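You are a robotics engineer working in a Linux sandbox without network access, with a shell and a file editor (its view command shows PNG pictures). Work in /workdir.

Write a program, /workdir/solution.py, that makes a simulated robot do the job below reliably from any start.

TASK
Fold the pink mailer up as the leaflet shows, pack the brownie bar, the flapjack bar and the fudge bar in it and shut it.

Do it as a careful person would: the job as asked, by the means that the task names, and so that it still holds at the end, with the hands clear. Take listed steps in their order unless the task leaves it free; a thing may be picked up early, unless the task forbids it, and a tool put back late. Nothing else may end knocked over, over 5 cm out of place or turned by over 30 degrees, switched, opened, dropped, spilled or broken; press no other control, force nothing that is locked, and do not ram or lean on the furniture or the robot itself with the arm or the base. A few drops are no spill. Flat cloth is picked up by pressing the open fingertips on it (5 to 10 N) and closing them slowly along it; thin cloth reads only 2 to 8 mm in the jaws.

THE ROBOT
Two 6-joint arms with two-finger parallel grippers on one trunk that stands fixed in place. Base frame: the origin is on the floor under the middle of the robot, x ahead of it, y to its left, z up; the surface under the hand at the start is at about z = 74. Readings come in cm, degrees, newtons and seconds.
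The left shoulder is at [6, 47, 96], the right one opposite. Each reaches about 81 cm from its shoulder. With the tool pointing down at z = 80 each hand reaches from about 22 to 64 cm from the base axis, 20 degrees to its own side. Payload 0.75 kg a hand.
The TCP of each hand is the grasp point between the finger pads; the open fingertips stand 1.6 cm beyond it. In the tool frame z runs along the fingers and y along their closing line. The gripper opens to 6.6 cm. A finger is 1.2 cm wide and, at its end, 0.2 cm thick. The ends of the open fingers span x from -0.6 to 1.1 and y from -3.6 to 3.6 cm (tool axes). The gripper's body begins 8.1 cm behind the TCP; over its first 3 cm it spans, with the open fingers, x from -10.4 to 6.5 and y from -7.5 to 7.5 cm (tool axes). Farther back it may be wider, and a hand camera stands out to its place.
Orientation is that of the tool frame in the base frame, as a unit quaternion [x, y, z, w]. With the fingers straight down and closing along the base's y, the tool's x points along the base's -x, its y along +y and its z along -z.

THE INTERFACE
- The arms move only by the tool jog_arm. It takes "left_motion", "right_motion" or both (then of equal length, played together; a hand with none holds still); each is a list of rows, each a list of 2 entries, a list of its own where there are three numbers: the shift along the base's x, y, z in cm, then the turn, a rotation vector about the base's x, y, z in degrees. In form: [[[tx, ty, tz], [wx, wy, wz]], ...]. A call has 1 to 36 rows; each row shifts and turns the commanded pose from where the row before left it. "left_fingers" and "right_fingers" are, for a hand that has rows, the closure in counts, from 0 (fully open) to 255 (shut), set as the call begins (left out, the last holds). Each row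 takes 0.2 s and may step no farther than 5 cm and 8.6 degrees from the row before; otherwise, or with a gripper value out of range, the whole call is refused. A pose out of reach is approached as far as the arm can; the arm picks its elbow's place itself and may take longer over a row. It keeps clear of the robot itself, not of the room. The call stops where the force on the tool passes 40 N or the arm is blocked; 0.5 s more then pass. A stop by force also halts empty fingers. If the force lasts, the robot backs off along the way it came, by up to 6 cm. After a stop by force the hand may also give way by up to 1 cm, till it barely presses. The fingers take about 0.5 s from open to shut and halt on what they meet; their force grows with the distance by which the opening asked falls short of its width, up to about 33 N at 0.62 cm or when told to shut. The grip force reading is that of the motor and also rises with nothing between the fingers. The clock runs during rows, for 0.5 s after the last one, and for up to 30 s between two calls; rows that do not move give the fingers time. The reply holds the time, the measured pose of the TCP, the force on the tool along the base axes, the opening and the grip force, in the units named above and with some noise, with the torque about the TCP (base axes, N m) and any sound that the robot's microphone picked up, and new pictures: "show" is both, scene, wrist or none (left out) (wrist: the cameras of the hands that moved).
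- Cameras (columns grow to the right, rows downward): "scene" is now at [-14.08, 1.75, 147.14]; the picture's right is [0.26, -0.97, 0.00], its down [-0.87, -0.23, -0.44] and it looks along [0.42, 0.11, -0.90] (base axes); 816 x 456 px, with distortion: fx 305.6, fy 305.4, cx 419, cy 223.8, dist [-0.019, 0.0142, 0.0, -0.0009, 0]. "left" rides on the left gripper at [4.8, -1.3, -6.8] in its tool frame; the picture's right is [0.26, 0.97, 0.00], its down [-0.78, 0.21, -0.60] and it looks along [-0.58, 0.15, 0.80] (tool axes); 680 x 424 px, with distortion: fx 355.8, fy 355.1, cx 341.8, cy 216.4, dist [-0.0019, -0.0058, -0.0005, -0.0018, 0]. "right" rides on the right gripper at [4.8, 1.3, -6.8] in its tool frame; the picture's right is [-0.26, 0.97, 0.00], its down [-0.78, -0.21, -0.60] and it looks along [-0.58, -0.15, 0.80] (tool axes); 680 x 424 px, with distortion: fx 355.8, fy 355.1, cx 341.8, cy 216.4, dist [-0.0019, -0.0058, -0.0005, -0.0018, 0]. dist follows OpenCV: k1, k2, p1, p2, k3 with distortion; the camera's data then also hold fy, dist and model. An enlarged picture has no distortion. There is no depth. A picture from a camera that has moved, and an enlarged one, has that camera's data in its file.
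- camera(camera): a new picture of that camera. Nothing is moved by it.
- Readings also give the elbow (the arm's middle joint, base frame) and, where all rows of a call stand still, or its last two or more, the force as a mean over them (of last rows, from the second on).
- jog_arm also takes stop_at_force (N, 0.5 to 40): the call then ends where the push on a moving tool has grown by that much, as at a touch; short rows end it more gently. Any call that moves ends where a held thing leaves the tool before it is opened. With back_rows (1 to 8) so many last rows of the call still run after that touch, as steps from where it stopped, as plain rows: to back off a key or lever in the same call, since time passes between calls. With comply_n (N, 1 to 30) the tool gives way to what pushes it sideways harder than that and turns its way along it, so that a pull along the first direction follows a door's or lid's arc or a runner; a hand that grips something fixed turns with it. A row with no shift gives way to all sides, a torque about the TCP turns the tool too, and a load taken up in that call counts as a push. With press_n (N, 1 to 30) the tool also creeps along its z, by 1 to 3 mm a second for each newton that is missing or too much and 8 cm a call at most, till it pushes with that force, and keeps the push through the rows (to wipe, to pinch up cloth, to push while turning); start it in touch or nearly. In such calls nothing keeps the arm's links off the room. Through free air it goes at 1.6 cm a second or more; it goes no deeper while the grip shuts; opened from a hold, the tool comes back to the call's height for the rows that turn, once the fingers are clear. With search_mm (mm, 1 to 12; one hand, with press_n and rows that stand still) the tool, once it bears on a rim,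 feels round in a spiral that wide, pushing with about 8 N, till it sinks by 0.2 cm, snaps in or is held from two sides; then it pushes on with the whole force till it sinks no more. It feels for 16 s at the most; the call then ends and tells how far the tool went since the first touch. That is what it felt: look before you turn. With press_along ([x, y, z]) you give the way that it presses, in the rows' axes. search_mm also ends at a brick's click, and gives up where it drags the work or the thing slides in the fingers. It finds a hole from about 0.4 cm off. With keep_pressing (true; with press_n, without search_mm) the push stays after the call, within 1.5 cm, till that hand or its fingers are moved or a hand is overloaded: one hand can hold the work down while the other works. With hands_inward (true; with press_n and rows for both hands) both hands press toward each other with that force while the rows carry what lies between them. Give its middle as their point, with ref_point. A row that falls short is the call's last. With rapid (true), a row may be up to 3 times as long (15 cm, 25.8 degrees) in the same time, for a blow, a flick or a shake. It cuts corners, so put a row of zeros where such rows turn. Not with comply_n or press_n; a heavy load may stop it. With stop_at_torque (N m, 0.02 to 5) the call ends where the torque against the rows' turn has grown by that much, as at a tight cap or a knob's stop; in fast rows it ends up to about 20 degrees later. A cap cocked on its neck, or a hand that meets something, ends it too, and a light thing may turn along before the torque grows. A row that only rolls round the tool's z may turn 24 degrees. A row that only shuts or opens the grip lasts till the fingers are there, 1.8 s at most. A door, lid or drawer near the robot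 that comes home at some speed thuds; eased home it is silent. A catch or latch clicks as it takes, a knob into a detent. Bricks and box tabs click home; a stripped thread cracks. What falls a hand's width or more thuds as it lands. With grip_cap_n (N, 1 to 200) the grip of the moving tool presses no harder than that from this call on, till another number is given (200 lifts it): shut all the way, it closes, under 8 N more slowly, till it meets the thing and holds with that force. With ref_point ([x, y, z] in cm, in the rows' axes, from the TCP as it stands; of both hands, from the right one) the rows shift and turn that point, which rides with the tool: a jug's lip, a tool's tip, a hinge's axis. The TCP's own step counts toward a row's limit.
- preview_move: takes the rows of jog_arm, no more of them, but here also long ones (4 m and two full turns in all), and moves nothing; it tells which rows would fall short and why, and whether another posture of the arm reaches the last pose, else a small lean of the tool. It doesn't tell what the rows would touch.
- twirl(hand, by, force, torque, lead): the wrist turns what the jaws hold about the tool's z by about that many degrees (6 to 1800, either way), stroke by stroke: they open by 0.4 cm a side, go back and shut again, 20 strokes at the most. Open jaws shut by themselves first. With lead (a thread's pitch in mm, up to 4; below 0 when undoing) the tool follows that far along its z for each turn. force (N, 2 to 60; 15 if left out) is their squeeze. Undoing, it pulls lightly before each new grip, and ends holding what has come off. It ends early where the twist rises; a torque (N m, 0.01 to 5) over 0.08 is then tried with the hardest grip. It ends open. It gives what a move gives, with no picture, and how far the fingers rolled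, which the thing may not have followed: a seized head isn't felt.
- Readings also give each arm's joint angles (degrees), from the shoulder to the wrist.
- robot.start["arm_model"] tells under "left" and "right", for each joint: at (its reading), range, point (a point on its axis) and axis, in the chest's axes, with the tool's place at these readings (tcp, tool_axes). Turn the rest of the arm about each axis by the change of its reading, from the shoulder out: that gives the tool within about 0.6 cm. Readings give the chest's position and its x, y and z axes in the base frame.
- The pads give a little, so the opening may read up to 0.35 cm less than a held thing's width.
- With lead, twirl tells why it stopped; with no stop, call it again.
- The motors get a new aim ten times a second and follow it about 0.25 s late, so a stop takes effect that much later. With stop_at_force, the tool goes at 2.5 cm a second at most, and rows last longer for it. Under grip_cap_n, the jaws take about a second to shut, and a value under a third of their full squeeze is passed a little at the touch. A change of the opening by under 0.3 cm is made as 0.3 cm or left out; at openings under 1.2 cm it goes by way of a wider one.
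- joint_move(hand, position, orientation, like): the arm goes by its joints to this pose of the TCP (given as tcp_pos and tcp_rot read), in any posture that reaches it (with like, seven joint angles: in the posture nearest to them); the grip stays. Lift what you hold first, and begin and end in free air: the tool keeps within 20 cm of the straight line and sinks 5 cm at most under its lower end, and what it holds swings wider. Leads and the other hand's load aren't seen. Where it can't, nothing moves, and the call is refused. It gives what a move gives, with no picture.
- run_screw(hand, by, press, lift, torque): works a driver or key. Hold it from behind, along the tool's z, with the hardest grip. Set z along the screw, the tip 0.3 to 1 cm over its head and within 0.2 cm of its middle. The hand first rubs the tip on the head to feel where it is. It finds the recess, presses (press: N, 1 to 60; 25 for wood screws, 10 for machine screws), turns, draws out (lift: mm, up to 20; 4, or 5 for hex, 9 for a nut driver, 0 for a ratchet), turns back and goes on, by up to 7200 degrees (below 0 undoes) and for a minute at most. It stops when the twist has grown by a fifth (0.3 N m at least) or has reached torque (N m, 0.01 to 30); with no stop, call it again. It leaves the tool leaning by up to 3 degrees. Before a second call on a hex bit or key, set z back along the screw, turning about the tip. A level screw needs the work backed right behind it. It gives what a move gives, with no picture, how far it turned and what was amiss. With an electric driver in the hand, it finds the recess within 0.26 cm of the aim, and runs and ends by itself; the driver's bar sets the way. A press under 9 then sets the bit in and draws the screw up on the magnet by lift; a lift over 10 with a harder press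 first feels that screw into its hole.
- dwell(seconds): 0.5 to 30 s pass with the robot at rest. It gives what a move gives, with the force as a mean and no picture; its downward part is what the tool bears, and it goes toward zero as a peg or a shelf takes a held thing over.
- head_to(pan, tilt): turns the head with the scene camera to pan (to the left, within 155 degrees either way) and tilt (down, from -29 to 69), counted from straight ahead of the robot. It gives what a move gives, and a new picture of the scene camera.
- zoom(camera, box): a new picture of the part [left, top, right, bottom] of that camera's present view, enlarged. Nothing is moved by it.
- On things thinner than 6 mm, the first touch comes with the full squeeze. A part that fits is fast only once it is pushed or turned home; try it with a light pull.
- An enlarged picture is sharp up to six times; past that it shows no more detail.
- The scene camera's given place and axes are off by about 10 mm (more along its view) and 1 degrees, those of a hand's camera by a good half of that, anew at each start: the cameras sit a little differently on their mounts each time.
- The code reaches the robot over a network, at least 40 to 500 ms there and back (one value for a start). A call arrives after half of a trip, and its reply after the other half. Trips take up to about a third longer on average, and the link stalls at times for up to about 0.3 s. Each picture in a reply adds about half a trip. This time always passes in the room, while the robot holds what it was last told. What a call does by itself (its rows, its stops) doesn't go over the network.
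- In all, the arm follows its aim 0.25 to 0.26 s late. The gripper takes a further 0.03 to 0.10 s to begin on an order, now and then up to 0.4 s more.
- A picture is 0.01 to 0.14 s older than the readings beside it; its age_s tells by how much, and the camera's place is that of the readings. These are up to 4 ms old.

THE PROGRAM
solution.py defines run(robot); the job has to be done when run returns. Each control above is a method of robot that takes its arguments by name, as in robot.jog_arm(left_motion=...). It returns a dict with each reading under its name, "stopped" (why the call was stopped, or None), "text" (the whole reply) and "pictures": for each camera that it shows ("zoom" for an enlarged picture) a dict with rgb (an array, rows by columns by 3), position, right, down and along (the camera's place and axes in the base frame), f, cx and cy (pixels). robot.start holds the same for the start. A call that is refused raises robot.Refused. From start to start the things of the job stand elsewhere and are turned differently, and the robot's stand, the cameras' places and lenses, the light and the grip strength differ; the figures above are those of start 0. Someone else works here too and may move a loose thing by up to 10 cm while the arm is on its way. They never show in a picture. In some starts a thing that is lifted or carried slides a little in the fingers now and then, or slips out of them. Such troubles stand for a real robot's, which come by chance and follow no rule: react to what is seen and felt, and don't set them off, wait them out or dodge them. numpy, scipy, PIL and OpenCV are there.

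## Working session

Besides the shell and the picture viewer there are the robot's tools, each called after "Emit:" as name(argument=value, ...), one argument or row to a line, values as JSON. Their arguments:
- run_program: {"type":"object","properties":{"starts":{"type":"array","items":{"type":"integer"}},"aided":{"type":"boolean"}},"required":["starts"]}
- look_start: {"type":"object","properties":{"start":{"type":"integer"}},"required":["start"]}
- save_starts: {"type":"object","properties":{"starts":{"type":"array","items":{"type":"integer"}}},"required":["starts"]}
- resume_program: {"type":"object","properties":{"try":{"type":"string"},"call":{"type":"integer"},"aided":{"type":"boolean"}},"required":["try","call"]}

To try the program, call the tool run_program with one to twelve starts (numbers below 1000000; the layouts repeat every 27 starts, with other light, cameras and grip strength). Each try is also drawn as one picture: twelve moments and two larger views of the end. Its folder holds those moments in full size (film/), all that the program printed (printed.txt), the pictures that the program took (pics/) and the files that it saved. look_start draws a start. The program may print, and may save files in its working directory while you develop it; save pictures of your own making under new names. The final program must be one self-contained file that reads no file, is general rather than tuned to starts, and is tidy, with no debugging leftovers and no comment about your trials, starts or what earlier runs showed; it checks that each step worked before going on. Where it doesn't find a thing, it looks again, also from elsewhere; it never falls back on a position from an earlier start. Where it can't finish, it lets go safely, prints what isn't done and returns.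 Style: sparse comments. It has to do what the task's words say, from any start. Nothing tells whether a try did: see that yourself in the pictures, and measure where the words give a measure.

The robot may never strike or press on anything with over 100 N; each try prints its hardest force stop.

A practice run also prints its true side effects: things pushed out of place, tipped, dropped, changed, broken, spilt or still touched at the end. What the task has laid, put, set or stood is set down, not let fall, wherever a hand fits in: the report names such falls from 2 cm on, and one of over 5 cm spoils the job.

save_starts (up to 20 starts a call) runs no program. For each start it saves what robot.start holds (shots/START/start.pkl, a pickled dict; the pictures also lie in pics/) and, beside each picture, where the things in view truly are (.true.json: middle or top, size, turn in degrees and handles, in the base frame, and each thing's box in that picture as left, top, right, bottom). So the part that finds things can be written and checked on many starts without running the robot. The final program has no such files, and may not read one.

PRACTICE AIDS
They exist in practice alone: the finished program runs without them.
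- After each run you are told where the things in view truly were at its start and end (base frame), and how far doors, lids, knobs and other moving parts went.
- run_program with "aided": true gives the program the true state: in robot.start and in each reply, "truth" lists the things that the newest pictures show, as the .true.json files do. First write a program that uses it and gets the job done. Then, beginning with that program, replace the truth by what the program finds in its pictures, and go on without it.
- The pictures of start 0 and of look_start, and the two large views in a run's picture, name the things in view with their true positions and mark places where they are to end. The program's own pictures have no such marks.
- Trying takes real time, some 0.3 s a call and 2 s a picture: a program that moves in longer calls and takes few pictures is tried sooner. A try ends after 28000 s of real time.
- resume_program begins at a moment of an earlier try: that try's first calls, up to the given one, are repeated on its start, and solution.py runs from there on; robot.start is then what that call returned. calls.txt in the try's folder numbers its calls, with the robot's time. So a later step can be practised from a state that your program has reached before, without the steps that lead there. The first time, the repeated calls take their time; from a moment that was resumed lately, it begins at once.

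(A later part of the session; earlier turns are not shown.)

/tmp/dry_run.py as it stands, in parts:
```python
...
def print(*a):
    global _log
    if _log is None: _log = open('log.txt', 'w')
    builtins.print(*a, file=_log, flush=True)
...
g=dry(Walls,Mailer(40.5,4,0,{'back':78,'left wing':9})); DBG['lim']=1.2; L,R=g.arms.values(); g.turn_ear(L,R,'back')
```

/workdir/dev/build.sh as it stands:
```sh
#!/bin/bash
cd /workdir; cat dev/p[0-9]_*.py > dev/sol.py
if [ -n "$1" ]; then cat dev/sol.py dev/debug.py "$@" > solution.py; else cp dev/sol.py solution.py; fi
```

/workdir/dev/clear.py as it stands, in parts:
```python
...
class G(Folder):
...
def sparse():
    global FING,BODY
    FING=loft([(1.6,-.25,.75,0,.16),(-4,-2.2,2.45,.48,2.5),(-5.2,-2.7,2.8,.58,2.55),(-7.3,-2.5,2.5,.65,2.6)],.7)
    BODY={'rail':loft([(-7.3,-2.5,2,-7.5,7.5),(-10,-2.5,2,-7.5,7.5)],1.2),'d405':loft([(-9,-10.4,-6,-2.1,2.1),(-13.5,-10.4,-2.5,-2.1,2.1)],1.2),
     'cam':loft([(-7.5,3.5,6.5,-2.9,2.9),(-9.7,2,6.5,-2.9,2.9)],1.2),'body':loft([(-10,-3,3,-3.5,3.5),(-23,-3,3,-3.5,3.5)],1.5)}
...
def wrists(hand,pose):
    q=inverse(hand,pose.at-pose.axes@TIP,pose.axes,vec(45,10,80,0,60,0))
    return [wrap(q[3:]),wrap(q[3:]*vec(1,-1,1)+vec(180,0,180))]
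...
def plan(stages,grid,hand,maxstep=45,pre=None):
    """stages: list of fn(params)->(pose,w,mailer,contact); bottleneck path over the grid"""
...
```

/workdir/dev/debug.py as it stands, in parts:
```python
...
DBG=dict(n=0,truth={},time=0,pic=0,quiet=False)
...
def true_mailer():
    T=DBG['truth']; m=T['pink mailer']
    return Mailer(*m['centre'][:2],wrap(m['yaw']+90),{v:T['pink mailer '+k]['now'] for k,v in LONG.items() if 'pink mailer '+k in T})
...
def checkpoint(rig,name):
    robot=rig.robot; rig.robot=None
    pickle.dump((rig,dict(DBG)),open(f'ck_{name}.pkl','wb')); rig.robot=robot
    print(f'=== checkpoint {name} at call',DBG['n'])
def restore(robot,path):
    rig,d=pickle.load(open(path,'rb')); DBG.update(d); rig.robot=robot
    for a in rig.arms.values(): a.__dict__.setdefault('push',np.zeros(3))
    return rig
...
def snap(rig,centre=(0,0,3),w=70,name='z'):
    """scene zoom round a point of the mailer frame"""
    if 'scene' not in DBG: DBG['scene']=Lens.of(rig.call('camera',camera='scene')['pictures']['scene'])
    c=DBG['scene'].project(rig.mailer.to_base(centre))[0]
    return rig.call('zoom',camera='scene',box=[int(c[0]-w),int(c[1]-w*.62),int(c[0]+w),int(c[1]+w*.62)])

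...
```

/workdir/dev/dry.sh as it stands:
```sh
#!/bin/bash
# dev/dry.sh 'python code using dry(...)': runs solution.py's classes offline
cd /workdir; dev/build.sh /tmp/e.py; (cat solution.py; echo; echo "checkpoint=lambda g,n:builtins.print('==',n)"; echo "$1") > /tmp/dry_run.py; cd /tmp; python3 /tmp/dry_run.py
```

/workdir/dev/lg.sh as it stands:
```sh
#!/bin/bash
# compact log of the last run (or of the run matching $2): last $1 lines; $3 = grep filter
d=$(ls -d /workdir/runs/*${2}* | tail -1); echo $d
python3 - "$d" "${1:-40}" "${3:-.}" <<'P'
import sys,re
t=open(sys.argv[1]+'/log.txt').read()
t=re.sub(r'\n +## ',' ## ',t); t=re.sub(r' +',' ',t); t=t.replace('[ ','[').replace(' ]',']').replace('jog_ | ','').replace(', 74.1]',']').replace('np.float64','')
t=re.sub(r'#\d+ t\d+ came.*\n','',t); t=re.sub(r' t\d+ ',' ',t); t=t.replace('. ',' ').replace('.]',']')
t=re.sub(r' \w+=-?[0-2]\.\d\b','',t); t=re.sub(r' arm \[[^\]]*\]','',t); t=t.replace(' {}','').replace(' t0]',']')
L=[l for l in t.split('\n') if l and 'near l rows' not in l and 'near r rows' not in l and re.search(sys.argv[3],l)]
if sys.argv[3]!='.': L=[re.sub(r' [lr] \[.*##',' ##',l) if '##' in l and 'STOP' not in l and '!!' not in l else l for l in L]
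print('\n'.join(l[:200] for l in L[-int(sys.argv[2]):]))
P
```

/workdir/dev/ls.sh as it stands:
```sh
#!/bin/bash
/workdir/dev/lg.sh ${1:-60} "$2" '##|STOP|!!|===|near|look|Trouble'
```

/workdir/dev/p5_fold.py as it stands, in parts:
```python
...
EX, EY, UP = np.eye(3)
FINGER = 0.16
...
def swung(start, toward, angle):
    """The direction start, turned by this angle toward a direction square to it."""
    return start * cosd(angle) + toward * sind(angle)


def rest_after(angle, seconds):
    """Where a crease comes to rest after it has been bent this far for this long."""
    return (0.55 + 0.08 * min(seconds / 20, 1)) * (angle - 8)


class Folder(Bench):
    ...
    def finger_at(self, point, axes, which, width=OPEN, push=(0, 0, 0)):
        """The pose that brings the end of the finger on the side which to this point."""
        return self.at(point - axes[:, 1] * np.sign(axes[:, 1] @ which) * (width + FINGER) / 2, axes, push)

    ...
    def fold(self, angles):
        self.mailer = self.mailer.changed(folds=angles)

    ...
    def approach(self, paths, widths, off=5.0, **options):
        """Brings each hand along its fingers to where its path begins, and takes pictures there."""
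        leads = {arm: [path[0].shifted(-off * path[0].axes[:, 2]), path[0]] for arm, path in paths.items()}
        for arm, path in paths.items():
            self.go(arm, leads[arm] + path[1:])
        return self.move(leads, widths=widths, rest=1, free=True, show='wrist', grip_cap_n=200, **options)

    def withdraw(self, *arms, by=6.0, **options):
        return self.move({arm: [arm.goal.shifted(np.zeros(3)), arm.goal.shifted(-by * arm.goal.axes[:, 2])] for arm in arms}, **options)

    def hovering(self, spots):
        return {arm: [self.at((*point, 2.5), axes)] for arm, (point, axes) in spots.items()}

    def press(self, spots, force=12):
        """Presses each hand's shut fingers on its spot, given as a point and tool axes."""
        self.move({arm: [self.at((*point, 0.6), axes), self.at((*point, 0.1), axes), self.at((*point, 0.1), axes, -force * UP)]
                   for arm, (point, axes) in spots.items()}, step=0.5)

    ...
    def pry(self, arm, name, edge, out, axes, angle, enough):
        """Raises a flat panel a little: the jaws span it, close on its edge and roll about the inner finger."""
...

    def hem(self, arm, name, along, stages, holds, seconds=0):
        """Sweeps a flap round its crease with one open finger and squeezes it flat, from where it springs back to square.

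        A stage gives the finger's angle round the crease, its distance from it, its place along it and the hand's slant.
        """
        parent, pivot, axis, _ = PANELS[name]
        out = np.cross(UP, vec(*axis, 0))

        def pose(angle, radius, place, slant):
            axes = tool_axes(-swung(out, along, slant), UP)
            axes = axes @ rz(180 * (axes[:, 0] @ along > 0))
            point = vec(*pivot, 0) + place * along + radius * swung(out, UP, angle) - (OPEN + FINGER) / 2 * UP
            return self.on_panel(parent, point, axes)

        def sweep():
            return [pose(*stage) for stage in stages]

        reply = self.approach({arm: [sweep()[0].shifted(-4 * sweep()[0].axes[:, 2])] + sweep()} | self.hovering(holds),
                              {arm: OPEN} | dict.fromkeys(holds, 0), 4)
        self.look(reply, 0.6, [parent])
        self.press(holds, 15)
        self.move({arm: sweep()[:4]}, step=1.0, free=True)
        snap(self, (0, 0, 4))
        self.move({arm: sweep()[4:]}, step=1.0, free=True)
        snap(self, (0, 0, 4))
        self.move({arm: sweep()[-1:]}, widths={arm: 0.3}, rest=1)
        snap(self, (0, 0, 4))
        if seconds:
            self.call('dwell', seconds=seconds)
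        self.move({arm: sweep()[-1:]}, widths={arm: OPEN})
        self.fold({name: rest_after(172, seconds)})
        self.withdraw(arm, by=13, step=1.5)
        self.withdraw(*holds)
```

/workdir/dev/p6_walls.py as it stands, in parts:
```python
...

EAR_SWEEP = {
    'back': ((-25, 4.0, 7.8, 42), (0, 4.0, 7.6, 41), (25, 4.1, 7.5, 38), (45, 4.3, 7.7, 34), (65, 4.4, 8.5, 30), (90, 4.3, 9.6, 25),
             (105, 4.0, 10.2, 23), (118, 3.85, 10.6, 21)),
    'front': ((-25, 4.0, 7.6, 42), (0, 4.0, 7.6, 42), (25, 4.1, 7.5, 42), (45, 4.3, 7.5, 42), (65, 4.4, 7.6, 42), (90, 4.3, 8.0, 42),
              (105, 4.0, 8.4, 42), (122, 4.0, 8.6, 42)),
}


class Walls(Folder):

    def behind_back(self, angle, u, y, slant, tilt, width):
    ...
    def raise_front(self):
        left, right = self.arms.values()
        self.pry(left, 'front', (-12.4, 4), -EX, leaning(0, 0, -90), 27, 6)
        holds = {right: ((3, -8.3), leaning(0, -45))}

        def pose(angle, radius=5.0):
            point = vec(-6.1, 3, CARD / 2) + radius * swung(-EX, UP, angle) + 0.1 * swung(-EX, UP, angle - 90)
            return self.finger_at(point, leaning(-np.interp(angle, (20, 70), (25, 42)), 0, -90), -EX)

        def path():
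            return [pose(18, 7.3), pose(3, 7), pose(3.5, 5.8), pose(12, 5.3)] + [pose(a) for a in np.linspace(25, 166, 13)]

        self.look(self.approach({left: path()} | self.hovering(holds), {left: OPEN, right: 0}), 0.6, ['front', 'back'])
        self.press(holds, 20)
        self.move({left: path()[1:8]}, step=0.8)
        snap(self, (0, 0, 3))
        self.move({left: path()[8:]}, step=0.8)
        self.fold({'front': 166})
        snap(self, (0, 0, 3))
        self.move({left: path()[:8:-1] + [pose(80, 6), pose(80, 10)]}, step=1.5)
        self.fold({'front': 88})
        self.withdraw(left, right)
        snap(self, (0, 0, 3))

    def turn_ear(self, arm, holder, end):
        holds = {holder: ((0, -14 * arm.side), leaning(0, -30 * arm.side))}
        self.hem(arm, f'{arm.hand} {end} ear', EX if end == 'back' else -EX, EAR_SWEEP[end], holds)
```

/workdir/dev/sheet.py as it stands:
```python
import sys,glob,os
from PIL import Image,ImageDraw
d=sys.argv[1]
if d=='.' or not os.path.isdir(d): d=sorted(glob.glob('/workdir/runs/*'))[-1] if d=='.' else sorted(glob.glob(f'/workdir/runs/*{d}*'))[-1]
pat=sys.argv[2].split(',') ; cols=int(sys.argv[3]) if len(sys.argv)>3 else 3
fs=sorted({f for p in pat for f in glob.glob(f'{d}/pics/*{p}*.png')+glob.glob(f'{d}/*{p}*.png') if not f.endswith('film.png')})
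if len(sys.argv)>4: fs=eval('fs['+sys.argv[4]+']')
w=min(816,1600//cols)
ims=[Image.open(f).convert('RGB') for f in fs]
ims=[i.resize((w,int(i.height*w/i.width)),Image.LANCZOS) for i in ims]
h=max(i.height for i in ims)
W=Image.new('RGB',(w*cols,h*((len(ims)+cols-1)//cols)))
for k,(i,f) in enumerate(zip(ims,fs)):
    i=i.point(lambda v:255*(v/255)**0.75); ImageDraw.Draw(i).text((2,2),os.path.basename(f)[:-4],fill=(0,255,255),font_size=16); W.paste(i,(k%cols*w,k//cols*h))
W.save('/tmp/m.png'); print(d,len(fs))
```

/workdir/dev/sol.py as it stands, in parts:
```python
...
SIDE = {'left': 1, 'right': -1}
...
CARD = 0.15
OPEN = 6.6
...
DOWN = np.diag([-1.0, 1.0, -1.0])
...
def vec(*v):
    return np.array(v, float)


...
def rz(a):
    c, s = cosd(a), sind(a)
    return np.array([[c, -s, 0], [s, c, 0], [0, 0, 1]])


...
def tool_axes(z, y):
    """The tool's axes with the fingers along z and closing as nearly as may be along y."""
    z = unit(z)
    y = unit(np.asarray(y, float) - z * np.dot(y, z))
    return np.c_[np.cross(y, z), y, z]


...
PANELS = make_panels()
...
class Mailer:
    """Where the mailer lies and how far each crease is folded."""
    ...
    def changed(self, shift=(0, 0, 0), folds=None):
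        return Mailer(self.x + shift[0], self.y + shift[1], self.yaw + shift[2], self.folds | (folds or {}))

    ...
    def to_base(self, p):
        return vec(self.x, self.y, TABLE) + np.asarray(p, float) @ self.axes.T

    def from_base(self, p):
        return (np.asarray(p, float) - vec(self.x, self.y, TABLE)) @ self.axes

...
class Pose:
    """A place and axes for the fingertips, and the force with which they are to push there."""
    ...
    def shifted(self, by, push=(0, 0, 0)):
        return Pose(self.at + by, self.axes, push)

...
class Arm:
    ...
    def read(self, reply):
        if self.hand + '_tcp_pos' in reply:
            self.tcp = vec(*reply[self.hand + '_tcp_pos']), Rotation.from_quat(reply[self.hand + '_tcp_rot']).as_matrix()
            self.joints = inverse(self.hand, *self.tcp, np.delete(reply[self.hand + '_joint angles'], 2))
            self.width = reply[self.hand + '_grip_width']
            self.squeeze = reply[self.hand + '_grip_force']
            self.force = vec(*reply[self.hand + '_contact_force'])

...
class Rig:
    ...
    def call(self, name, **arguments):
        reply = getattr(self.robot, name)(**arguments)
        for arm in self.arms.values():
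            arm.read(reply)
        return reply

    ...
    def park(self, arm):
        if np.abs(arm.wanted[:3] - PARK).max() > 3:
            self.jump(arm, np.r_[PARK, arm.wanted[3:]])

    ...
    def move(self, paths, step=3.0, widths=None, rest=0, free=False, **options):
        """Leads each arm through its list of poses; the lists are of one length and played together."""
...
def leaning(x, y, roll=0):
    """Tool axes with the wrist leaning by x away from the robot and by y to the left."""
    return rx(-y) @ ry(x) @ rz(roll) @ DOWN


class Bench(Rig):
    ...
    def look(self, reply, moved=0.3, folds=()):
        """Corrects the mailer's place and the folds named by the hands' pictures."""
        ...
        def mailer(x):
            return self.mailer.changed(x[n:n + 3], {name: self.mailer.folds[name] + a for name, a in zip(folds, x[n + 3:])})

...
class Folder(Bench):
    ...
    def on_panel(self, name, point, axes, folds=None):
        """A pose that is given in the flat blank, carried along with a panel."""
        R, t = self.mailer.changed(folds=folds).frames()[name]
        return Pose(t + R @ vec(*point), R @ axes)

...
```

Emit:
resume_program(
  try="036_start26",
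  call=114,
  aided=true,
)

```text
start 26: the program crashed; ended at 457 s after 85 calls; force stops 0; side effects: none; picture: runs/040_start26/film.png
truly, at the start (base frame, cm): pink mailer middle [31.5, -3.0, 74.1], turned -87.0 degrees; brownie bar middle [32.6, 32.6, 74.9], turned 144.0 degrees; pink mailer inside top [31.9, -2.9, 74.2], turned -87.0 degrees; flapjack bar middle [30.5, -34.2, 74.8], turned 31.0 degrees; fudge bar middle [51.3, -31.8, 74.8], turned 109.0 degrees; pink mailer left outer wall middle [30.9, 9.8, 74.1], turned to 0.0 degrees (shut 90.0, open 0.0); pink mailer left back ear middle [40.1, 9.5, 74.1], turned to 0.0 degrees (shut 90.0, open 0.0); pink mailer left wall top middle [30.7, 13.2, 74.1], turned to 0.0 degrees (shut 90.0, open 0.0); pink mailer left inner wall middle [30.6, 16.6, 74.1], turned to 0.0 degrees (shut 90.0, open 0.0); pink mailer back wall middle [40.8, -2.5, 74.1], turned to -0.0 degrees (shut 90.0, open 0.0); pink mailer left front ear middle [21.8, 8.6, 74.1], turned to -0.0 degrees (shut 90.0, open 0.0); pink mailer left lid wing middle [49.6, 9.1, 74.1], turned to 0.0 degrees (shut 90.0, open 0.0); pink mailer right inner wall middle [32.5, -22.6, 74.1], turned to 0.0 degrees (shut 90.0, open 0.0); pink mailer right wall top middle [32.3, -19.2, 74.1], turned to 0.0 degrees (shut 90.0, open 0.0); pink mailer front wall middle [22.3, -3.4, 74.1], turned to 0.0 degrees (shut 90.0, open 0.0); pink mailer right outer wall middle [32.2, -15.7, 74.1], turned to 0.0 degrees (shut 90.0, open 0.0)
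truly, at the end (base frame, cm): pink mailer middle [41.4, 3.6, 74.1], turned -94.0 degrees; brownie bar middle [32.6, 32.6, 74.9], turned 144.0 degrees; pink mailer inside top [41.8, 3.6, 74.2], turned -94.0 degrees; flapjack bar middle [30.5, -34.2, 74.8], turned 31.0 degrees; fudge bar middle [51.3, -31.8, 74.8], turned 109.0 degrees; pink mailer tuck flap middle [55.1, 2.6, 93.9], turned to 0.1 degrees (shut 90.0, open 0.0); pink mailer left lid wing middle [52.5, 14.0, 85.9], turned to 8.9 degrees (shut 90.0, open 0.0); pink mailer left front ear middle [34.8, 16.0, 76.9], turned to -19.7 degrees (shut 90.0, open 0.0); pink mailer lid middle [52.0, 2.8, 85.6], turned to 0.8 degrees (shut 90.0, open 0.0); pink mailer left back ear middle [46.8, 12.5, 77.9], turned to 91.4 degrees (shut 90.0, open 0.0); pink mailer front wall middle [34.8, 4.1, 77.2], turned to 80.3 degrees (shut 90.0, open 0.0); pink mailer left inner wall middle [42.8, 23.2, 74.1], turned to 0.0 degrees (shut 90.0, open 0.0); pink mailer left wall top middle [42.6, 19.8, 74.1], turned to 0.5 degrees (shut 90.0, open 0.0); pink mailer left outer wall middle [42.3, 16.4, 74.1], turned to -0.0 degrees (shut 90.0, open 0.0)
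truly, parts that move: pink mailer left outer wall turns from 90 (shut) to 0 (open) degrees: 0 at the start, 0 to 0.5 on the way, -0 at the end; pink mailer left back ear turns from 90 (shut) to 0 (open) degrees: 0 at the start, 0 to 172 on the way, 91.4 at the end; pink mailer left wall top turns from 90 (shut) to 0 (open) degrees: 0 at the start, 0 to 0.5 on the way, 0.5 at the end; pink mailer left inner wall turns from 90 (shut) to 0 (open) degrees: 0 at the start, 0 to 0 on the way, 0 at the end; pink mailer back wall turns from 90 (shut) to 0 (open) degrees: -0 at the start, -0 to 79.8 on the way, 68.3 at the end; pink mailer left front ear turns from 90 (shut) to 0 (open) degrees: -0 at the start, -31.2 to 1.2 on the way, -19.7 at the end; pink mailer left lid wing turns from 90 (shut) to 0 (open) degrees: 0 at the start, 0 to 8.9 on the way, 8.9 at the end; pink mailer right inner wall turns from 90 (shut) to 0 (open) degrees: 0 at the start, 0 to 0.2 on the way, 0.2 at the end
Traceback (most recent call last):
  File "solution.py", line 1136, in run
    steps(g)
    ~~~~~^^^
  File "solution.py", line 1132, in steps
    g.turn_ear(R,L,'front'); survey(g)
    ~~~~~~~~~~^^^^^^^^^^^^^
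  File "solution.py", line 968, in turn_ear
    self.hem(arm, f'{arm.hand} {end} ear', EX if end == 'back' else -EX, EAR_SWEEP[end], holds)
    ~~~~~~~~^^^^^^^^^^^^^^^^^^^^^^^^^^^^^^^^^^^^^^^^^^^^^^^^^^^^^^^^^^^^^^^^^^^^^^^^^^^^^^^^^^^
  File "solution.py", line 853, in hem
    reply = self.approach({arm: [sweep()[0].shifted(-4 * sweep()[0].axes[:, 2])] + sweep()} | self.hovering(holds),
  File "solution.py", line 764, in approach
    self.go(arm, leads[arm] + path[1:])
    ~~~~~~~^^^^^^^^^^^^^^^^^^^^^^^^^^^^
  File "solution.py", line 588, in go
    self.jump(arm, joints)
    ~~~~~~~~~^^^^^^^^^^^^^
  File "solution.py", line 1083, in _dbg_jump
    _jump(self,arm,joints)
    ~~~~~^^^^^^^^^^^^^^^^^
  File "solution.py", line 574, in jump
    self.call('joint_move', hand=arm.hand, position=p.tolist(), orientation=Rotation.from_matrix(R).as_quat().tolist(),
    ~~~~~~~~~^^^^^^^^^^^^^^^^^^^^^^^^^^^^^^^^^^^^^^^^^^^^^^^^^^^^^^^^^^^^^^^^^^^^^^^^^^^^^^^^^^^^^^^^^^^^^^^^^^^^^^^^^^
  File "solution.py", line 992, in _dbg_call
    r=_call(self,name,**k); DBG['n']+=1; DBG['time']=r.get('time',DBG['time'])
  File "solution.py", line 566, in call
    reply = getattr(self.robot, name)(**arguments)
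Refused: it found no way there; nothing moved
```

```bash
cd /workdir; dev/ls.sh 80; python3 dev/sheet.py . zoom 4
```

```text
/workdir/runs/040_start26
#118 ## [[41.1, 4.1] -1] B=80 lw=8.8
 look [-0.04 -0.19 -0.82] [43 1] {'front': (1.2)} [40.46 3.81 -0.82]
#119 ## [[41.1, 4.1] -1] B=80 lw=8.8
 look [0.01 -0.08 -0.04] [24 0] [40.48 3.73 -0.86]
#124 ## [[41.1, 4.0] -1] F=4.9 B=78 lw=8.8
 look [0.01 -0.04 0.22] [45 0] {'front': (4.7)} [40.48 3.69 -0.63]
#125 ## [[41.1, 4.0] -1] F=4.9 B=78 lw=8.8
 look [-0.01 -0.07 -0.11] [22 0] [40.47 3.62 -0.74]
#130 ## [[41.1, 3.8] -2] F=6.7 B=76 lw=8.8
 look [-0.01 -0.25 -1.02] [46 0] {'front': (6.2)} [40.46 3.37 -1.76]
#133 ## [[41.1, 3.8] -2] F=6.7 B=76
 look [-0 0.19 0.15] [76 2] {'front': (6.7), 'back': (76.4)} [40.45 3.56 -1.61]
#136 zoom ## [[41.4, 3.9] -4] F=49 B=76
#138 zoom ## [[41.5, 3.9] -4] F=152 B=76 lfe=-31 rfe=-31
#141 zoom ## [[41.5, 3.9] -4] F=80 B=76 lfe=-20 rfe=-20
#144 zoom ## [[41.5, 3.9] -4] lw=8.8
=== checkpoint d at call 144
#148 ## [[41.5, 3.9] -4] rfe=-20 lw=8.8
 look [0.09 0.38 -2.12] [12 17] {'back': (66.2)} [40.54 3.94 -3.73]
#151 zoom ## [[41.5, 4.0] -4] rfe=-20 lbe=27 lw=8.8
#153 zoom ## [[41.5, 4.0] -4] B=65 rfe=-20 lbe=117 lw=8.8
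#155 zoom ## [[41.5, 4.0, 74.2] -4 t1] B=68 rfe=-20 lbe=172 lw=8.9
#161 zoom ## [[41.3, 3.8] -4] F=80 lfe=-20 rfe=-20 lw=8.9
#166 ## [[41.3, 3.8] -4] lfe=-20 lbe=91 lw=8.9
 look [0.4 -0.04 -0.81] [30 36] {'back': (67.8)} [40.94 3.9 -4.54]
#169 zoom ## [[41.4, 3.7] -4] lfe=-20 lbe=91 rbe=12 lw=8.9
#171 zoom ## [[41.4, 3.7] -4] B=65 lfe=-20 lbe=91 rbe=120
#173 zoom ## [[41.4, 3.7, 74.2] -4] B=68 lfe=-20 lbe=91 rbe=172
#179 zoom ## [[41.5, 3.7] -4] F=80 B=68 lfe=-20 lbe=91 lw=8.9
=== checkpoint e at call 179
#184 ## [[41.5, 3.7] -4] F=80 lfe=-20 rfe=-20 rbe=92
 look [-0.11 -0.08 -0.04] [93 41] {'front': (51.4)} [40.83 3.82 -4.58]
#186 l [-11.17 15.3 2.5] e[-3.93 2.91 1.54] F[3 1 4] w6.56/0 !!left hand out of reach, approarow 4 (row 4: joint 6 at its end (1 is at the shoulder); short by 0.7 cm and 3.0
#187 zoom ## [[41.5, 3.8] -4] F=80 lfe=-20 rfe=-20 rbe=92
#188 l [-11.22 15.2 2.41] e[-3.57 7.97 0.37] F[1 0 2] w6.56/0 !!left hand out of reach, approarow 1 (row 1: joint 6 at its end (1 is at the shoulder); short by 0.7 cm and 4.0
#189 zoom ## [[41.5, 3.8] -4] F=80 lfe=-20 rfe=-20 rbe=92
#190 l [-11.26 15.05 2.4] e[-3.61 7.82 0.36] F[-3 2 2] w0.31/0 !!left hand out of reach, approarow 1 (row 1: joint 6 at its end (1 is at the shoulder); short by 1.8 cm and 6.0
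#191 zoom ## [[41.5, 3.8] -4] F=80 lfe=-20 rfe=-20 rbe=92
#192 l [-11.12 14.96 2.46] e[-3.47 7.73 0.42] F[-4 2 0] w6.60/0 !!left hand out of reach, approarow 1 (row 1: joint 6 at its end (1 is at the shoulder); short by 1.7 cm and 6.0
#197 zoom ## [[41.4, 3.6] -4] F=80 lfe=-20 rfe=-20 lbe=91 rbe=92 lw=8.9
 near r jump go<approach<hem B68 rail/plate=-1.0 body/plate=-1.0 fing/plate=-0.7 cam/plate=-0.2 d405/plate=-0.2
/workdir/runs/040_start26 17
```

View /tmp/m.png

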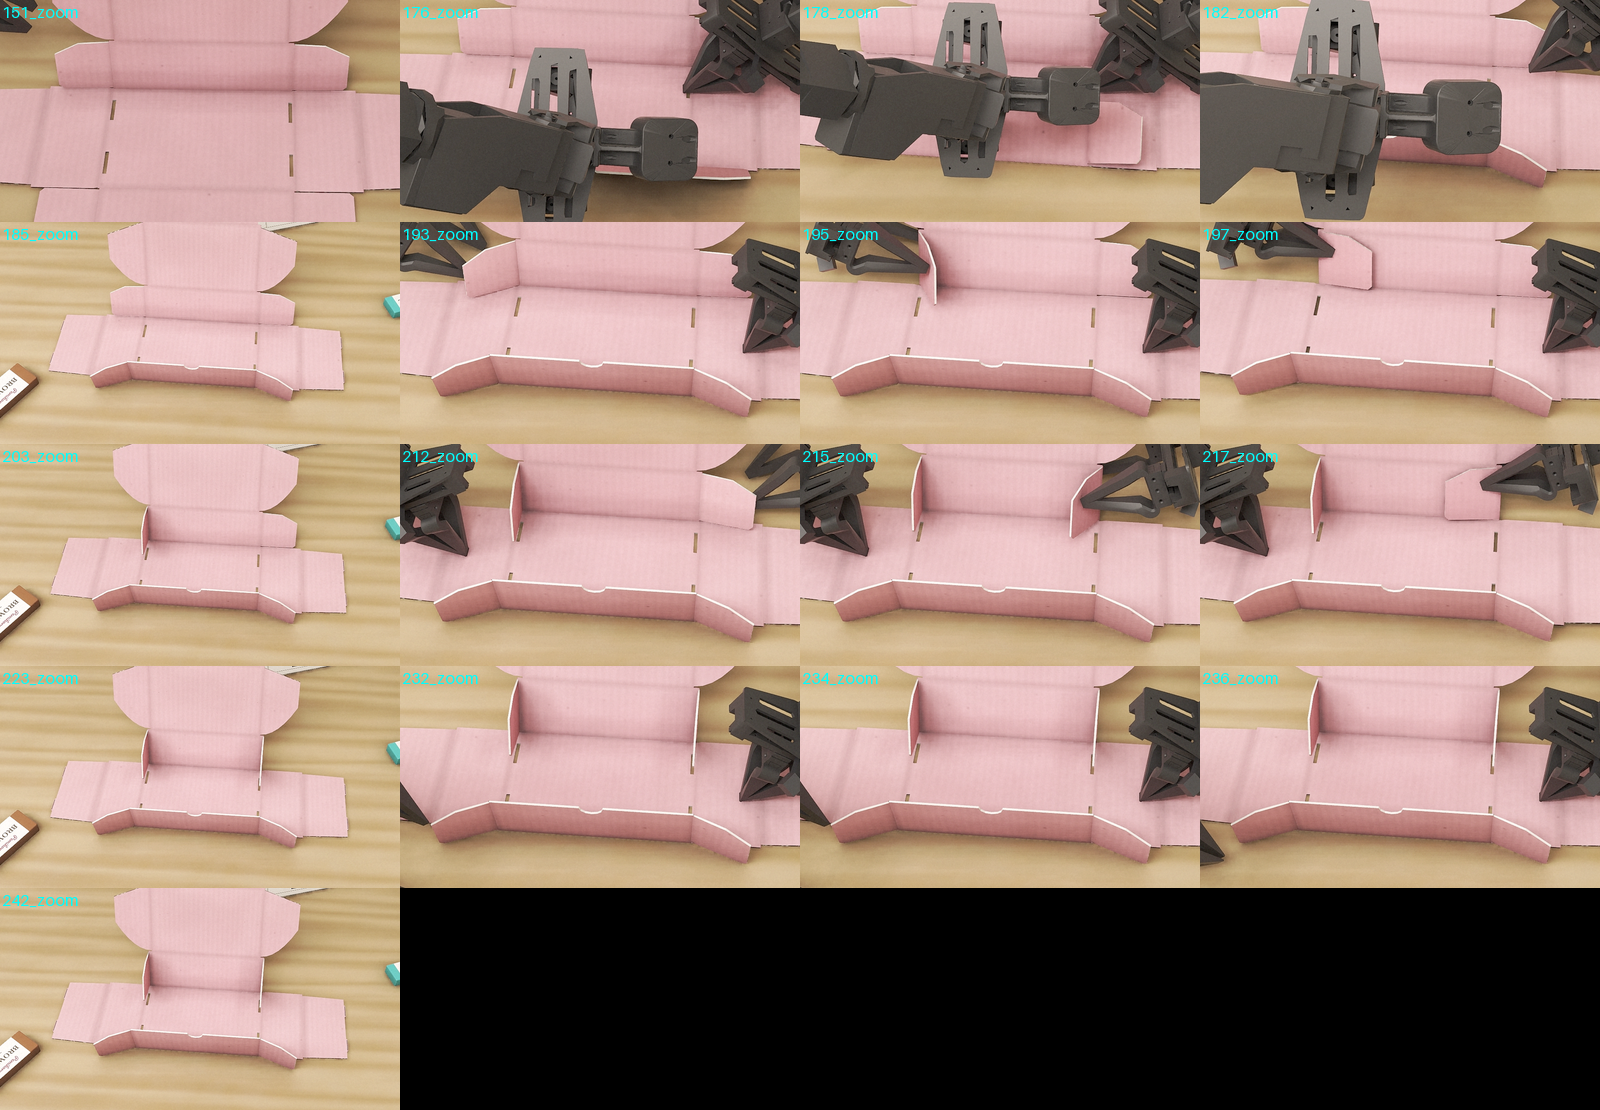

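```bash
cd /workdir
python3 - <<'E'
from PIL import Image
import json,numpy as np
im=Image.open('/workdir/runs/040_start26/pics/242_zoom.png'); print(im.size, json.load(open('/workdir/runs/040_start26/pics/242_zoom.json')))
E
ls runs/040_start26/pics | tr '\n' ' '
```

```text
(816, 453) {'position': [-11.8, -0.0, 149.37], 'right': [-0.0005, -1.0, 0.0], 'down': [-0.7422, 0.0004, -0.6702], 'along': [0.6702, -0.0004, -0.7422], 'f': 1199.2, 'cx': 460.6, 'cy': 138.0, 'age_s': 0.022}
151_zoom.json 151_zoom.png 155_left.json 155_left.png 156_left.json 156_left.png 162_left.json 162_left.png 163_left.json 163_left.png 169_left.json 169_left.png 173_left.json 173_left.png 173_right.json 173_right.png 176_zoom.json 176_zoom.png 178_zoom.json 178_zoom.png 182_zoom.json 182_zoom.png 185_zoom.json 185_zoom.png 189_left.json 189_left.png 189_right.json 189_right.png 193_zoom.json 193_zoom.png 195_zoom.json 195_zoom.png 197_zoom.json 197_zoom.png 203_zoom.json 203_zoom.png 209_left.json 209_left.png 209_right.json 209_right.png 212_zoom.json 212_zoom.png 215_zoom.json 215_zoom.png 217_zoom.json 217_zoom.png 223_zoom.json 223_zoom.png 229_left.json 229_left.png 229_right.json 229_right.png 232_zoom.json 232_zoom.png 234_zoom.json 234_zoom.png 236_zoom.json 236_zoom.png 242_zoom.json 242_zoom.png 
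```

View /workdir/runs/040_start26/pics/242_zoom.png

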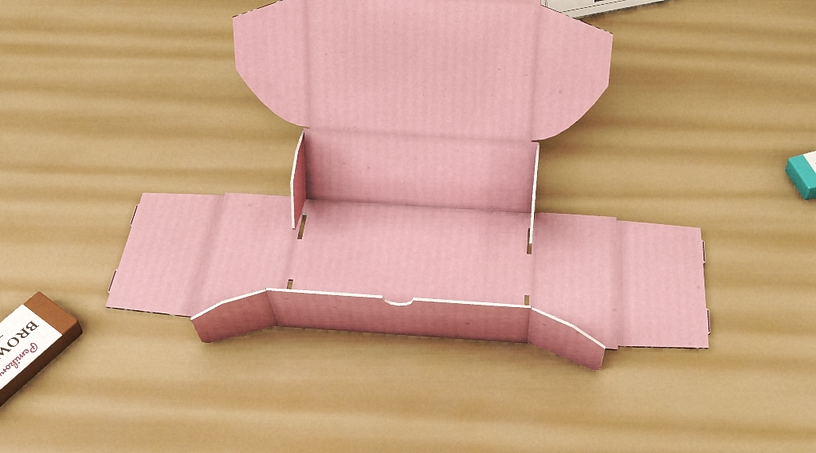

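```bash
cd /workdir; cat > /tmp/t.py <<'E'
from clear import *
for hand,c,y in (('left',37,0),('left',40.5,0)):
  m=Mailer(c,y,0); s=SIDE[hand]
  for name,seq in (('roll0',[(0,55,0,21,1),(0,55,0,14,10),(-8,50,0,6,10),(-5,30,0,6,8),(-10,15,0,6,7.5),(-20,0,0,8,7),(-20,0,0,8,2)]),
     ('roll180',[(0,55,180,21,1),(0,55,180,14,10),(0,50,180,6,10),(0,30,180,6,8),(0,15,180,6,7.5),(0,0,180,8,7),(0,0,180,8,2)])):
    print(c,name)
    for lx,ly,r,Y,z in seq:
        p=Pose(m.to_base((-1,s*Y,z)),leaning(lx,s*ly,r)); print('  ',(lx,ly),*[w.round() for w in wrists(hand,p)])
E
dev/py /tmp/t.py
```

```text
37 roll0
   (0, 55) [ 94.  52. -70.] [-86. -52. 110.]
   (0, 55) [ 89.  47. -47.] [-91. -47. 133.]
   (-8, 50) [ 98.  28. -42.] [-82. -28. 138.]
   (-5, 30) [36. 28. 19.] [-144.  -28. -161.]
   (-10, 15) [ 1. 37. 54.] [-179.  -37. -126.]
   (-20, 0) [-24.  47.  75.] [ 156.  -47. -105.]
   (-20, 0) [-27.  41.  79.] [ 153.  -41. -101.]
37 roll180
   (0, 55) [ 94.  52. 109.] [-86. -52. -71.]
   (0, 55) [ 90.  47. 132.] [-90. -47. -48.]
   (0, 50) [-96. -37. -30.] [ 84.  37. 150.]
   (0, 30) [  38.   34. -164.] [-142.  -34.   16.]
   (0, 15) [  13.   47. -138.] [-167.  -47.   42.]
   (0, 0) [   0.   62. -127.] [-180.  -62.   53.]
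   (0, 0) [   0.   56. -127.] [-180.  -56.   53.]
40.5 roll0
   (0, 55) [ 88.  53. -63.] [-92. -53. 117.]
   (0, 55) [ 84.  49. -42.] [-96. -49. 138.]
   (-8, 50) [ 90.  30. -36.] [-90. -30. 144.]
   (-5, 30) [35. 32. 18.] [-145.  -32. -162.]
   (-10, 15) [ 3. 40. 49.] [-177.  -40. -131.]
   (-20, 0) [-22.  48.  70.] [ 158.  -48. -110.]
   (-20, 0) [-25.  42.  73.] [ 155.  -42. -107.]
40.5 roll180
   (0, 55) [ 89.  53. 116.] [-91. -53. -64.]
   (0, 55) [ 84.  48. 137.] [-96. -48. -43.]
   (0, 50) [-102.  -39.  -26.] [ 78.  39. 154.]
   (0, 30) [  37.   38. -164.] [-143.  -38.   16.]
   (0, 15) [  13.   51. -141.] [-167.  -51.   39.]
   (0, 0) [   0.   65. -130.] [-180.  -65.   50.]
   (0, 0) [   0.   59. -130.] [-180.  -59.   50.]
```

```bash
cd /workdir; cat > /tmp/t.py <<'E'
from clear import *
import clear,sys
sparse()
hand='left'; s=1; X=float(sys.argv[1])
F={'back':86,'front':88}|{f'{h} {e} ear':91 for h in SIDE for e in ('front','back')}
def stage(o,i,w):
    def f(g):
        m=Mailer(38,0,0,F|{'left outer':o,'left top':i/2,'left inner':i/2}); G_=G(m)
        p=G_.on_panel('left inner',(X,21.5,-0.1),DOWN).at; ax=leaning(g[0],s*g[1],s*g[2])
        return Pose(p-ax[:,1]*np.sign(ax[1,1] if abs(g[2])<90 else -ax[1,1]*-1)*(w/2)*1,ax),w,m,p
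    return f
grid=list(itertools.product(range(-36,7,7),range(-8,60,8),range(-60,31,15)))
plan([stage(20,12,6.6),stage(45,12,6.6),stage(65,12,6.6),stage(80,12,6.6),stage(90,20,6.6),stage(90,50,6.6),stage(90,55,0),stage(90,70,0),stage(90,80,0)],grid,hand,45)
E
(dev/py /tmp/t.py -1 > /tmp/o1 &  dev/py /tmp/t.py -3 > /tmp/o2; wait); cat /tmp/o1 /tmp/o2
```

```text
602 618 623 638 626 619 598 554 518 best 1.6260077863275597
(-15, 48, -60) [ 123.   36. -141.] 1.7
(-22, 56, -15) [135.  37. -97.] 1.63
(-8, 56, -30) [101.  38. -80.] 1.99
(-1, 48, -45) [ 75.  37. -67.] 1.8
(-1, 40, -60) [ 56.  33. -60.] 1.98
(-1, 32, -60) [ 37.  34. -38.] 1.91
(-8, 24, -60) [ 16.  33. -20.] 1.7
(-15, 16, -60) [-6. 35.  2.] 2
(-15, 16, -60) [-6. 34.  2.] 2
622 612 632 647 651 655 649 621 589 best 1.6962089095188517
(-15, 48, -60) [-52. -37.  35.] 1.7
(-29, 56, -15) [-20. -39.  66.] 1.7
(-22, 56, -30) [-35. -31.  66.] 1.98
(-15, 56, -45) [-53. -29.  68.] 1.81
(-8, 56, -45) [-70. -32.  85.] 2
(-1, 56, -45) [-82. -37.  94.] 2
(-1, 48, -60) [-98. -33.  94.] 2
(-1, 40, -60) [-118.  -30.  114.] 1.88
(-1, 32, -60) [-139.  -31.  136.] 2
```

```bash
cd /workdir; python3 - <<'E'
p='/workdir/dev/p5_fold.py'; t=open(p).read()
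a=t.index('    def hem('); 
t=t[:a]+'''    def hem(self, arm, name, along, stages, holds, seconds=0):
        """Sweeps a flap round its crease with one finger and squeezes it flat, from where it springs back to square.

        A stage gives the finger's place beyond the crease, above it and along it, the hand's slant and its opening.
        """
        parent, pivot, axis, _ = PANELS[name]
        out = np.cross(UP, vec(*axis, 0))

        def pose(beyond, above, place, slant, width):
            axes = tool_axes(-swung(out, along, slant), UP)
            axes = axes @ rz(180 * (axes[:, 0] @ along > 0))
            point = vec(*pivot, 0) + place * along + beyond * out + (above - (width + FINGER) / 2) * UP
            return self.on_panel(parent, point, axes, {parent: np.interp(above * (beyond > 0) + 4 * (beyond <= 0), (0, 4), (self.mailer.folds[parent], 92))})

        def sweep():
            return [pose(*stage) for stage in stages]

        reply = self.approach({arm: [sweep()[0].shifted(-4 * sweep()[0].axes[:, 2])] + sweep()} | self.hovering(holds),
                              {arm: OPEN} | dict.fromkeys(holds, 0), 4)
        self.look(reply, 0.6)
        self.press(holds, 15)
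        for width, group in itertools.groupby(stages, lambda stage: stage[-1]):
            self.move({arm: [pose(*stage) for stage in group]}, widths={arm: width}, step=1.0, rest=1, free=width == OPEN)
            snap(self, (0, 0, 4))
        if seconds:
            self.call('dwell', seconds=seconds)
        self.move({arm: [pose(*stages[-1][:-1], OPEN).shifted(np.zeros(3))]}, widths={arm: OPEN}, step=1.0) if 0 else None
        self.move({arm: [arm.goal]}, widths={arm: OPEN})
        self.fold({name: rest_after(172, seconds)})
        self.withdraw(arm, by=12, step=1.5)
        self.withdraw(*holds)
'''.replace("        self.move({arm: [pose(*stages[-1][:-1], OPEN).shifted(np.zeros(3))]}, widths={arm: OPEN}, step=1.0) if 0 else None\n","")
open(p,'w').write(t)
p='/workdir/dev/p6_walls.py'; t=open(p).read()
import re
t=re.sub(r'EAR_SWEEP = \{.*?\n\}\n','''EAR_SWEEP = {
    'back': ((3.6, -1.8, 7.8, 42, OPEN), (4, 0, 7.6, 41, OPEN), (3.7, 1.7, 7.5, 38, OPEN), (3, 3, 7.7, 34, OPEN), (1.8, 3.8, 8.5, 30, OPEN),
             (0, 3.9, 9.6, 25, OPEN), (0, 3.8, 9.6, 25, 3.8), (-1.8, 3.5, 10.6, 21, 3.8), (-1.8, 0.25, 10.6, 21, 0.3)),
    'front': ((3.2, -3.0, 8.0, 42, OPEN), (4, 0, 7.6, 42, OPEN), (3.7, 1.7, 7.5, 42, OPEN), (3, 3, 7.5, 42, OPEN), (1.8, 3.8, 7.6, 42, OPEN),
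              (0, 3.9, 8.0, 42, OPEN), (0, 3.8, 8.0, 42, 3.8), (-2.0, 3.5, 8.6, 42, 3.8), (-2.0, 0.25, 8.6, 42, 0.3)),
}
SIDE_PUSH = ((8, 12, 5.0, 1, 0, 55, 0), (20, 12, 5.0, 1, 0, 55, -5), (35, 12, 4.9, 1, 0, 55, -15), (50, 12, 4.8, 1, -3, 55, -25),
             (70, 12, 4.7, 1, -3, 52, -35), (90, 15, 4.7, 1, -3, 48, -45), (90, 35, 4.4, 1, -3, 48, -45), (90, 52, 3.6, 1, -3, 46, -45),
             (90, 62, 3.0, 1, -5, 38, -40), (90, 70, 5.0, -1, -10, 18, -30), (90, 76, 4.4, -1, -22, 0, 0))
''',t,flags=re.S)
t=t.replace("np.linspace(25, 166, 13)","np.linspace(25, 166, 13)").replace("""        snap(self, (0, 0, 3))
        self.move({left: path()[:8:-1]""","""        snap(self, (0, 0, 3))
        self.call('dwell', seconds=20)
        self.move({left: path()[:8:-1]""")
t+='''
    def roll_side(self, arm, holder):
        s, outer, top, inner = arm.side, arm.hand + ' outer', arm.hand + ' top', arm.hand + ' inner'
        out = s * EY
        self.pry(arm, inner, (-1.5, 22.6 * s), out, DOWN, 32, 6)
        holds = {holder: ((-2, -6 * s), leaning(0, -12 * s, 90 * s))}

        def folds(wall, roll):
            return {outer: wall, top: roll / 2, inner: roll / 2}

        def push(wall, roll, distance, finger, x, y, turn):
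            point = self.on_panel(inner, (-1.5, s * (16.47 + distance), -CARD), DOWN, folds(wall, roll)).at
            return self.finger_at(self.mailer.from_base(point), leaning(x, s * y, s * turn), finger * out, 2.6)

        def scoop():
            return [self.finger_at(vec(-1.5, s * y, z), leaning(0, 55 * s), out, 2.6) for y, z in ((24.8, 2.5), (23.5, 0.25), (21.8, 0.25))]

        def straddle(z, width):
            return self.finger_at(vec(-1, 9.9 * s, z), leaning(-22, 0), out, width)

        plan = scoop() + [push(*stage) for stage in SIDE_PUSH] + [straddle(2.2, 3.8)]
        self.look(self.approach({arm: plan} | self.hovering(holds), {arm: OPEN, holder: 0}), 0.6, [inner])
        self.press(holds, 20)
        self.move({arm: scoop()[:1]}, widths={arm: 2.6}, free=True)
        self.move({arm: scoop()[1:] + [push(*SIDE_PUSH[0])]}, step=0.8, free=True)
        for part in (slice(1, 4), slice(4, 6), slice(6, 8), slice(8, 9), slice(9, 11)):
            self.move({arm: [push(*stage) for stage in SIDE_PUSH[part]]}, step=1.0)
            self.fold(folds(*SIDE_PUSH[part][-1][:2]))
            snap(self, (0, 6 * s, 4))
        self.move({arm: [straddle(7.3, 3.8)]}, widths={arm: 3.8}, step=1.0)
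        snap(self, (0, 6 * s, 4))
        self.move({arm: [straddle(4.5, 3.8)]}, step=0.8)
        snap(self, (0, 6 * s, 4))
        self.move({arm: [straddle(2.2, 3.8)]}, step=0.8)
        self.fold(folds(90, 144))
        snap(self, (0, 6 * s, 4))
        self.withdraw(holder, by=10)
        self.park(holder)
        for width in (2.6, 1.4, 0):
            self.move({arm: [straddle(2.2, max(width, 0.6))]}, widths={arm: width}, rest=2)
            snap(self, (0, 6 * s, 4))
        self.fold(folds(90, 180))
        self.move({arm: [arm.goal]}, widths={arm: 2.5})
        snap(self, (0, 6 * s, 4))
        self.withdraw(arm, by=9)
'''
open(p,'w').write(t)
p='/workdir/dev/debug.py'; t=open(p).read()
t+='''
def survey(g,offset=(-0.6,-0.3,0.1)):
    """debug stand-in for the estimator: takes the truth, and saves the picture with it"""
    for a in g.arms.values(): g.park(a)
    if isinstance(g.robot,Dry): return
    g.call('camera',camera='scene')
    r=snap(g,(2,0,8),125); m=true_mailer()
    pickle.dump((r['pictures']['zoom'],(m.x,m.y,m.yaw,m.folds),(g.mailer.x,g.mailer.y,g.mailer.yaw,g.mailer.folds)),open(f"sv_{DBG['n']:03d}.pkl",'wb'))
    g.mailer=m.changed(offset)
'''
open(p,'w').write(t)
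E
cat > /tmp/e.py <<'E'
def steps(g):
    L,R=g.arms.values()
    survey(g)
    g.raise_front(); survey(g)
    checkpoint(g,'d')
    g.turn_ear(L,R,'back'); survey(g)
    g.turn_ear(L,R,'front'); survey(g)
    g.turn_ear(R,L,'back'); survey(g)
    g.turn_ear(R,L,'front'); survey(g)
    checkpoint(g,'f')
    g.roll_side(L,R); survey(g)
    checkpoint(g,'g')
def run(robot):
    g=restore(robot,'../036_start26/ck_c.pkl'); g.__class__=Walls; g.fold({'back':80})
    steps(g)
E
dev/dry.sh "g=dry(Walls,Mailer(40.5,4,0,{'back':78,'left wing':9})); DBG['lim']=0.8; steps(g); g.roll_side(*list(g.arms.values())[::-1])"
```

```text
   near r rows approach<raise_front B78 d405/r.wing=0.7
   near r rows press<raise_front B78 d405/r.wing=0.8
   near l rows raise_front B78 rail/plate=0.5
== d
   near l rows hem<turn_ear B78 d405/l.wing=0.7
   near r rows hem<turn_ear B78 d405/r.wing=0.7
== f
   near l rows roll_side B78 rail/table=0.3
   near l rows roll_side B78 rail/other=-1.2
   near l rows roll_side B78 rail/other=-1.3
   near l rows roll_side B78 rail/other=-1.2
   near l rows roll_side B78 rail/other=-1.1
   near r rows withdraw<roll_side B78 d405/other=-1.1
== g
   near r rows roll_side B78 rail/table=0.3
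   near r rows roll_side B78 rail/other=-1.2
   near r rows roll_side B78 rail/other=-1.3
   near r rows roll_side B78 rail/other=-1.2
   near r rows roll_side B78 rail/other=-1.1
   near l rows withdraw<roll_side B78 d405/other=-1.1
```

```bash
cd /workdir; sed -i 's/leaning(0, -12 \* s, 90 \* s)/leaning(0, -12 * s, -90 * s)/; s/leaning(0, 55 \* s), out, 2.6/leaning(0, 50 * s), out, 2.6/; s/SIDE_PUSH = ((8, 12, 5.0, 1, 0, 55, 0)/SIDE_PUSH = ((8, 12, 5.0, 1, 0, 52, 0)/' dev/p6_walls.py; dev/dry.sh "g=dry(Walls,Mailer(40.5,4,0,{'back':86,'front':88}|{f'{h} {e} ear':91 for h in SIDE for e in ('front','back')})); DBG['lim']=1.0; L,R=g.arms.values(); g.roll_side(L,R); g.roll_side(R,L)"
```

```text
   near l rows roll_side B86 d405/tuck=0.4
   near l rows roll_side B86 rail/other=0.7
   near r rows withdraw<roll_side B86 cam/other=0.7
   near r rows roll_side B86 d405/tuck=0.4
   near r rows roll_side B86 rail/other=0.7
   near l rows withdraw<roll_side B86 cam/other=0.7
```

```bash
cd /workdir; sed -i 's/(90, 70, 5.0, -1, -10, 18, -30)/(90, 70, 5.0, -1, -14, 16, -35)/' dev/p6_walls.py; dev/build.sh /tmp/e.py
```

```text
(no output)
```

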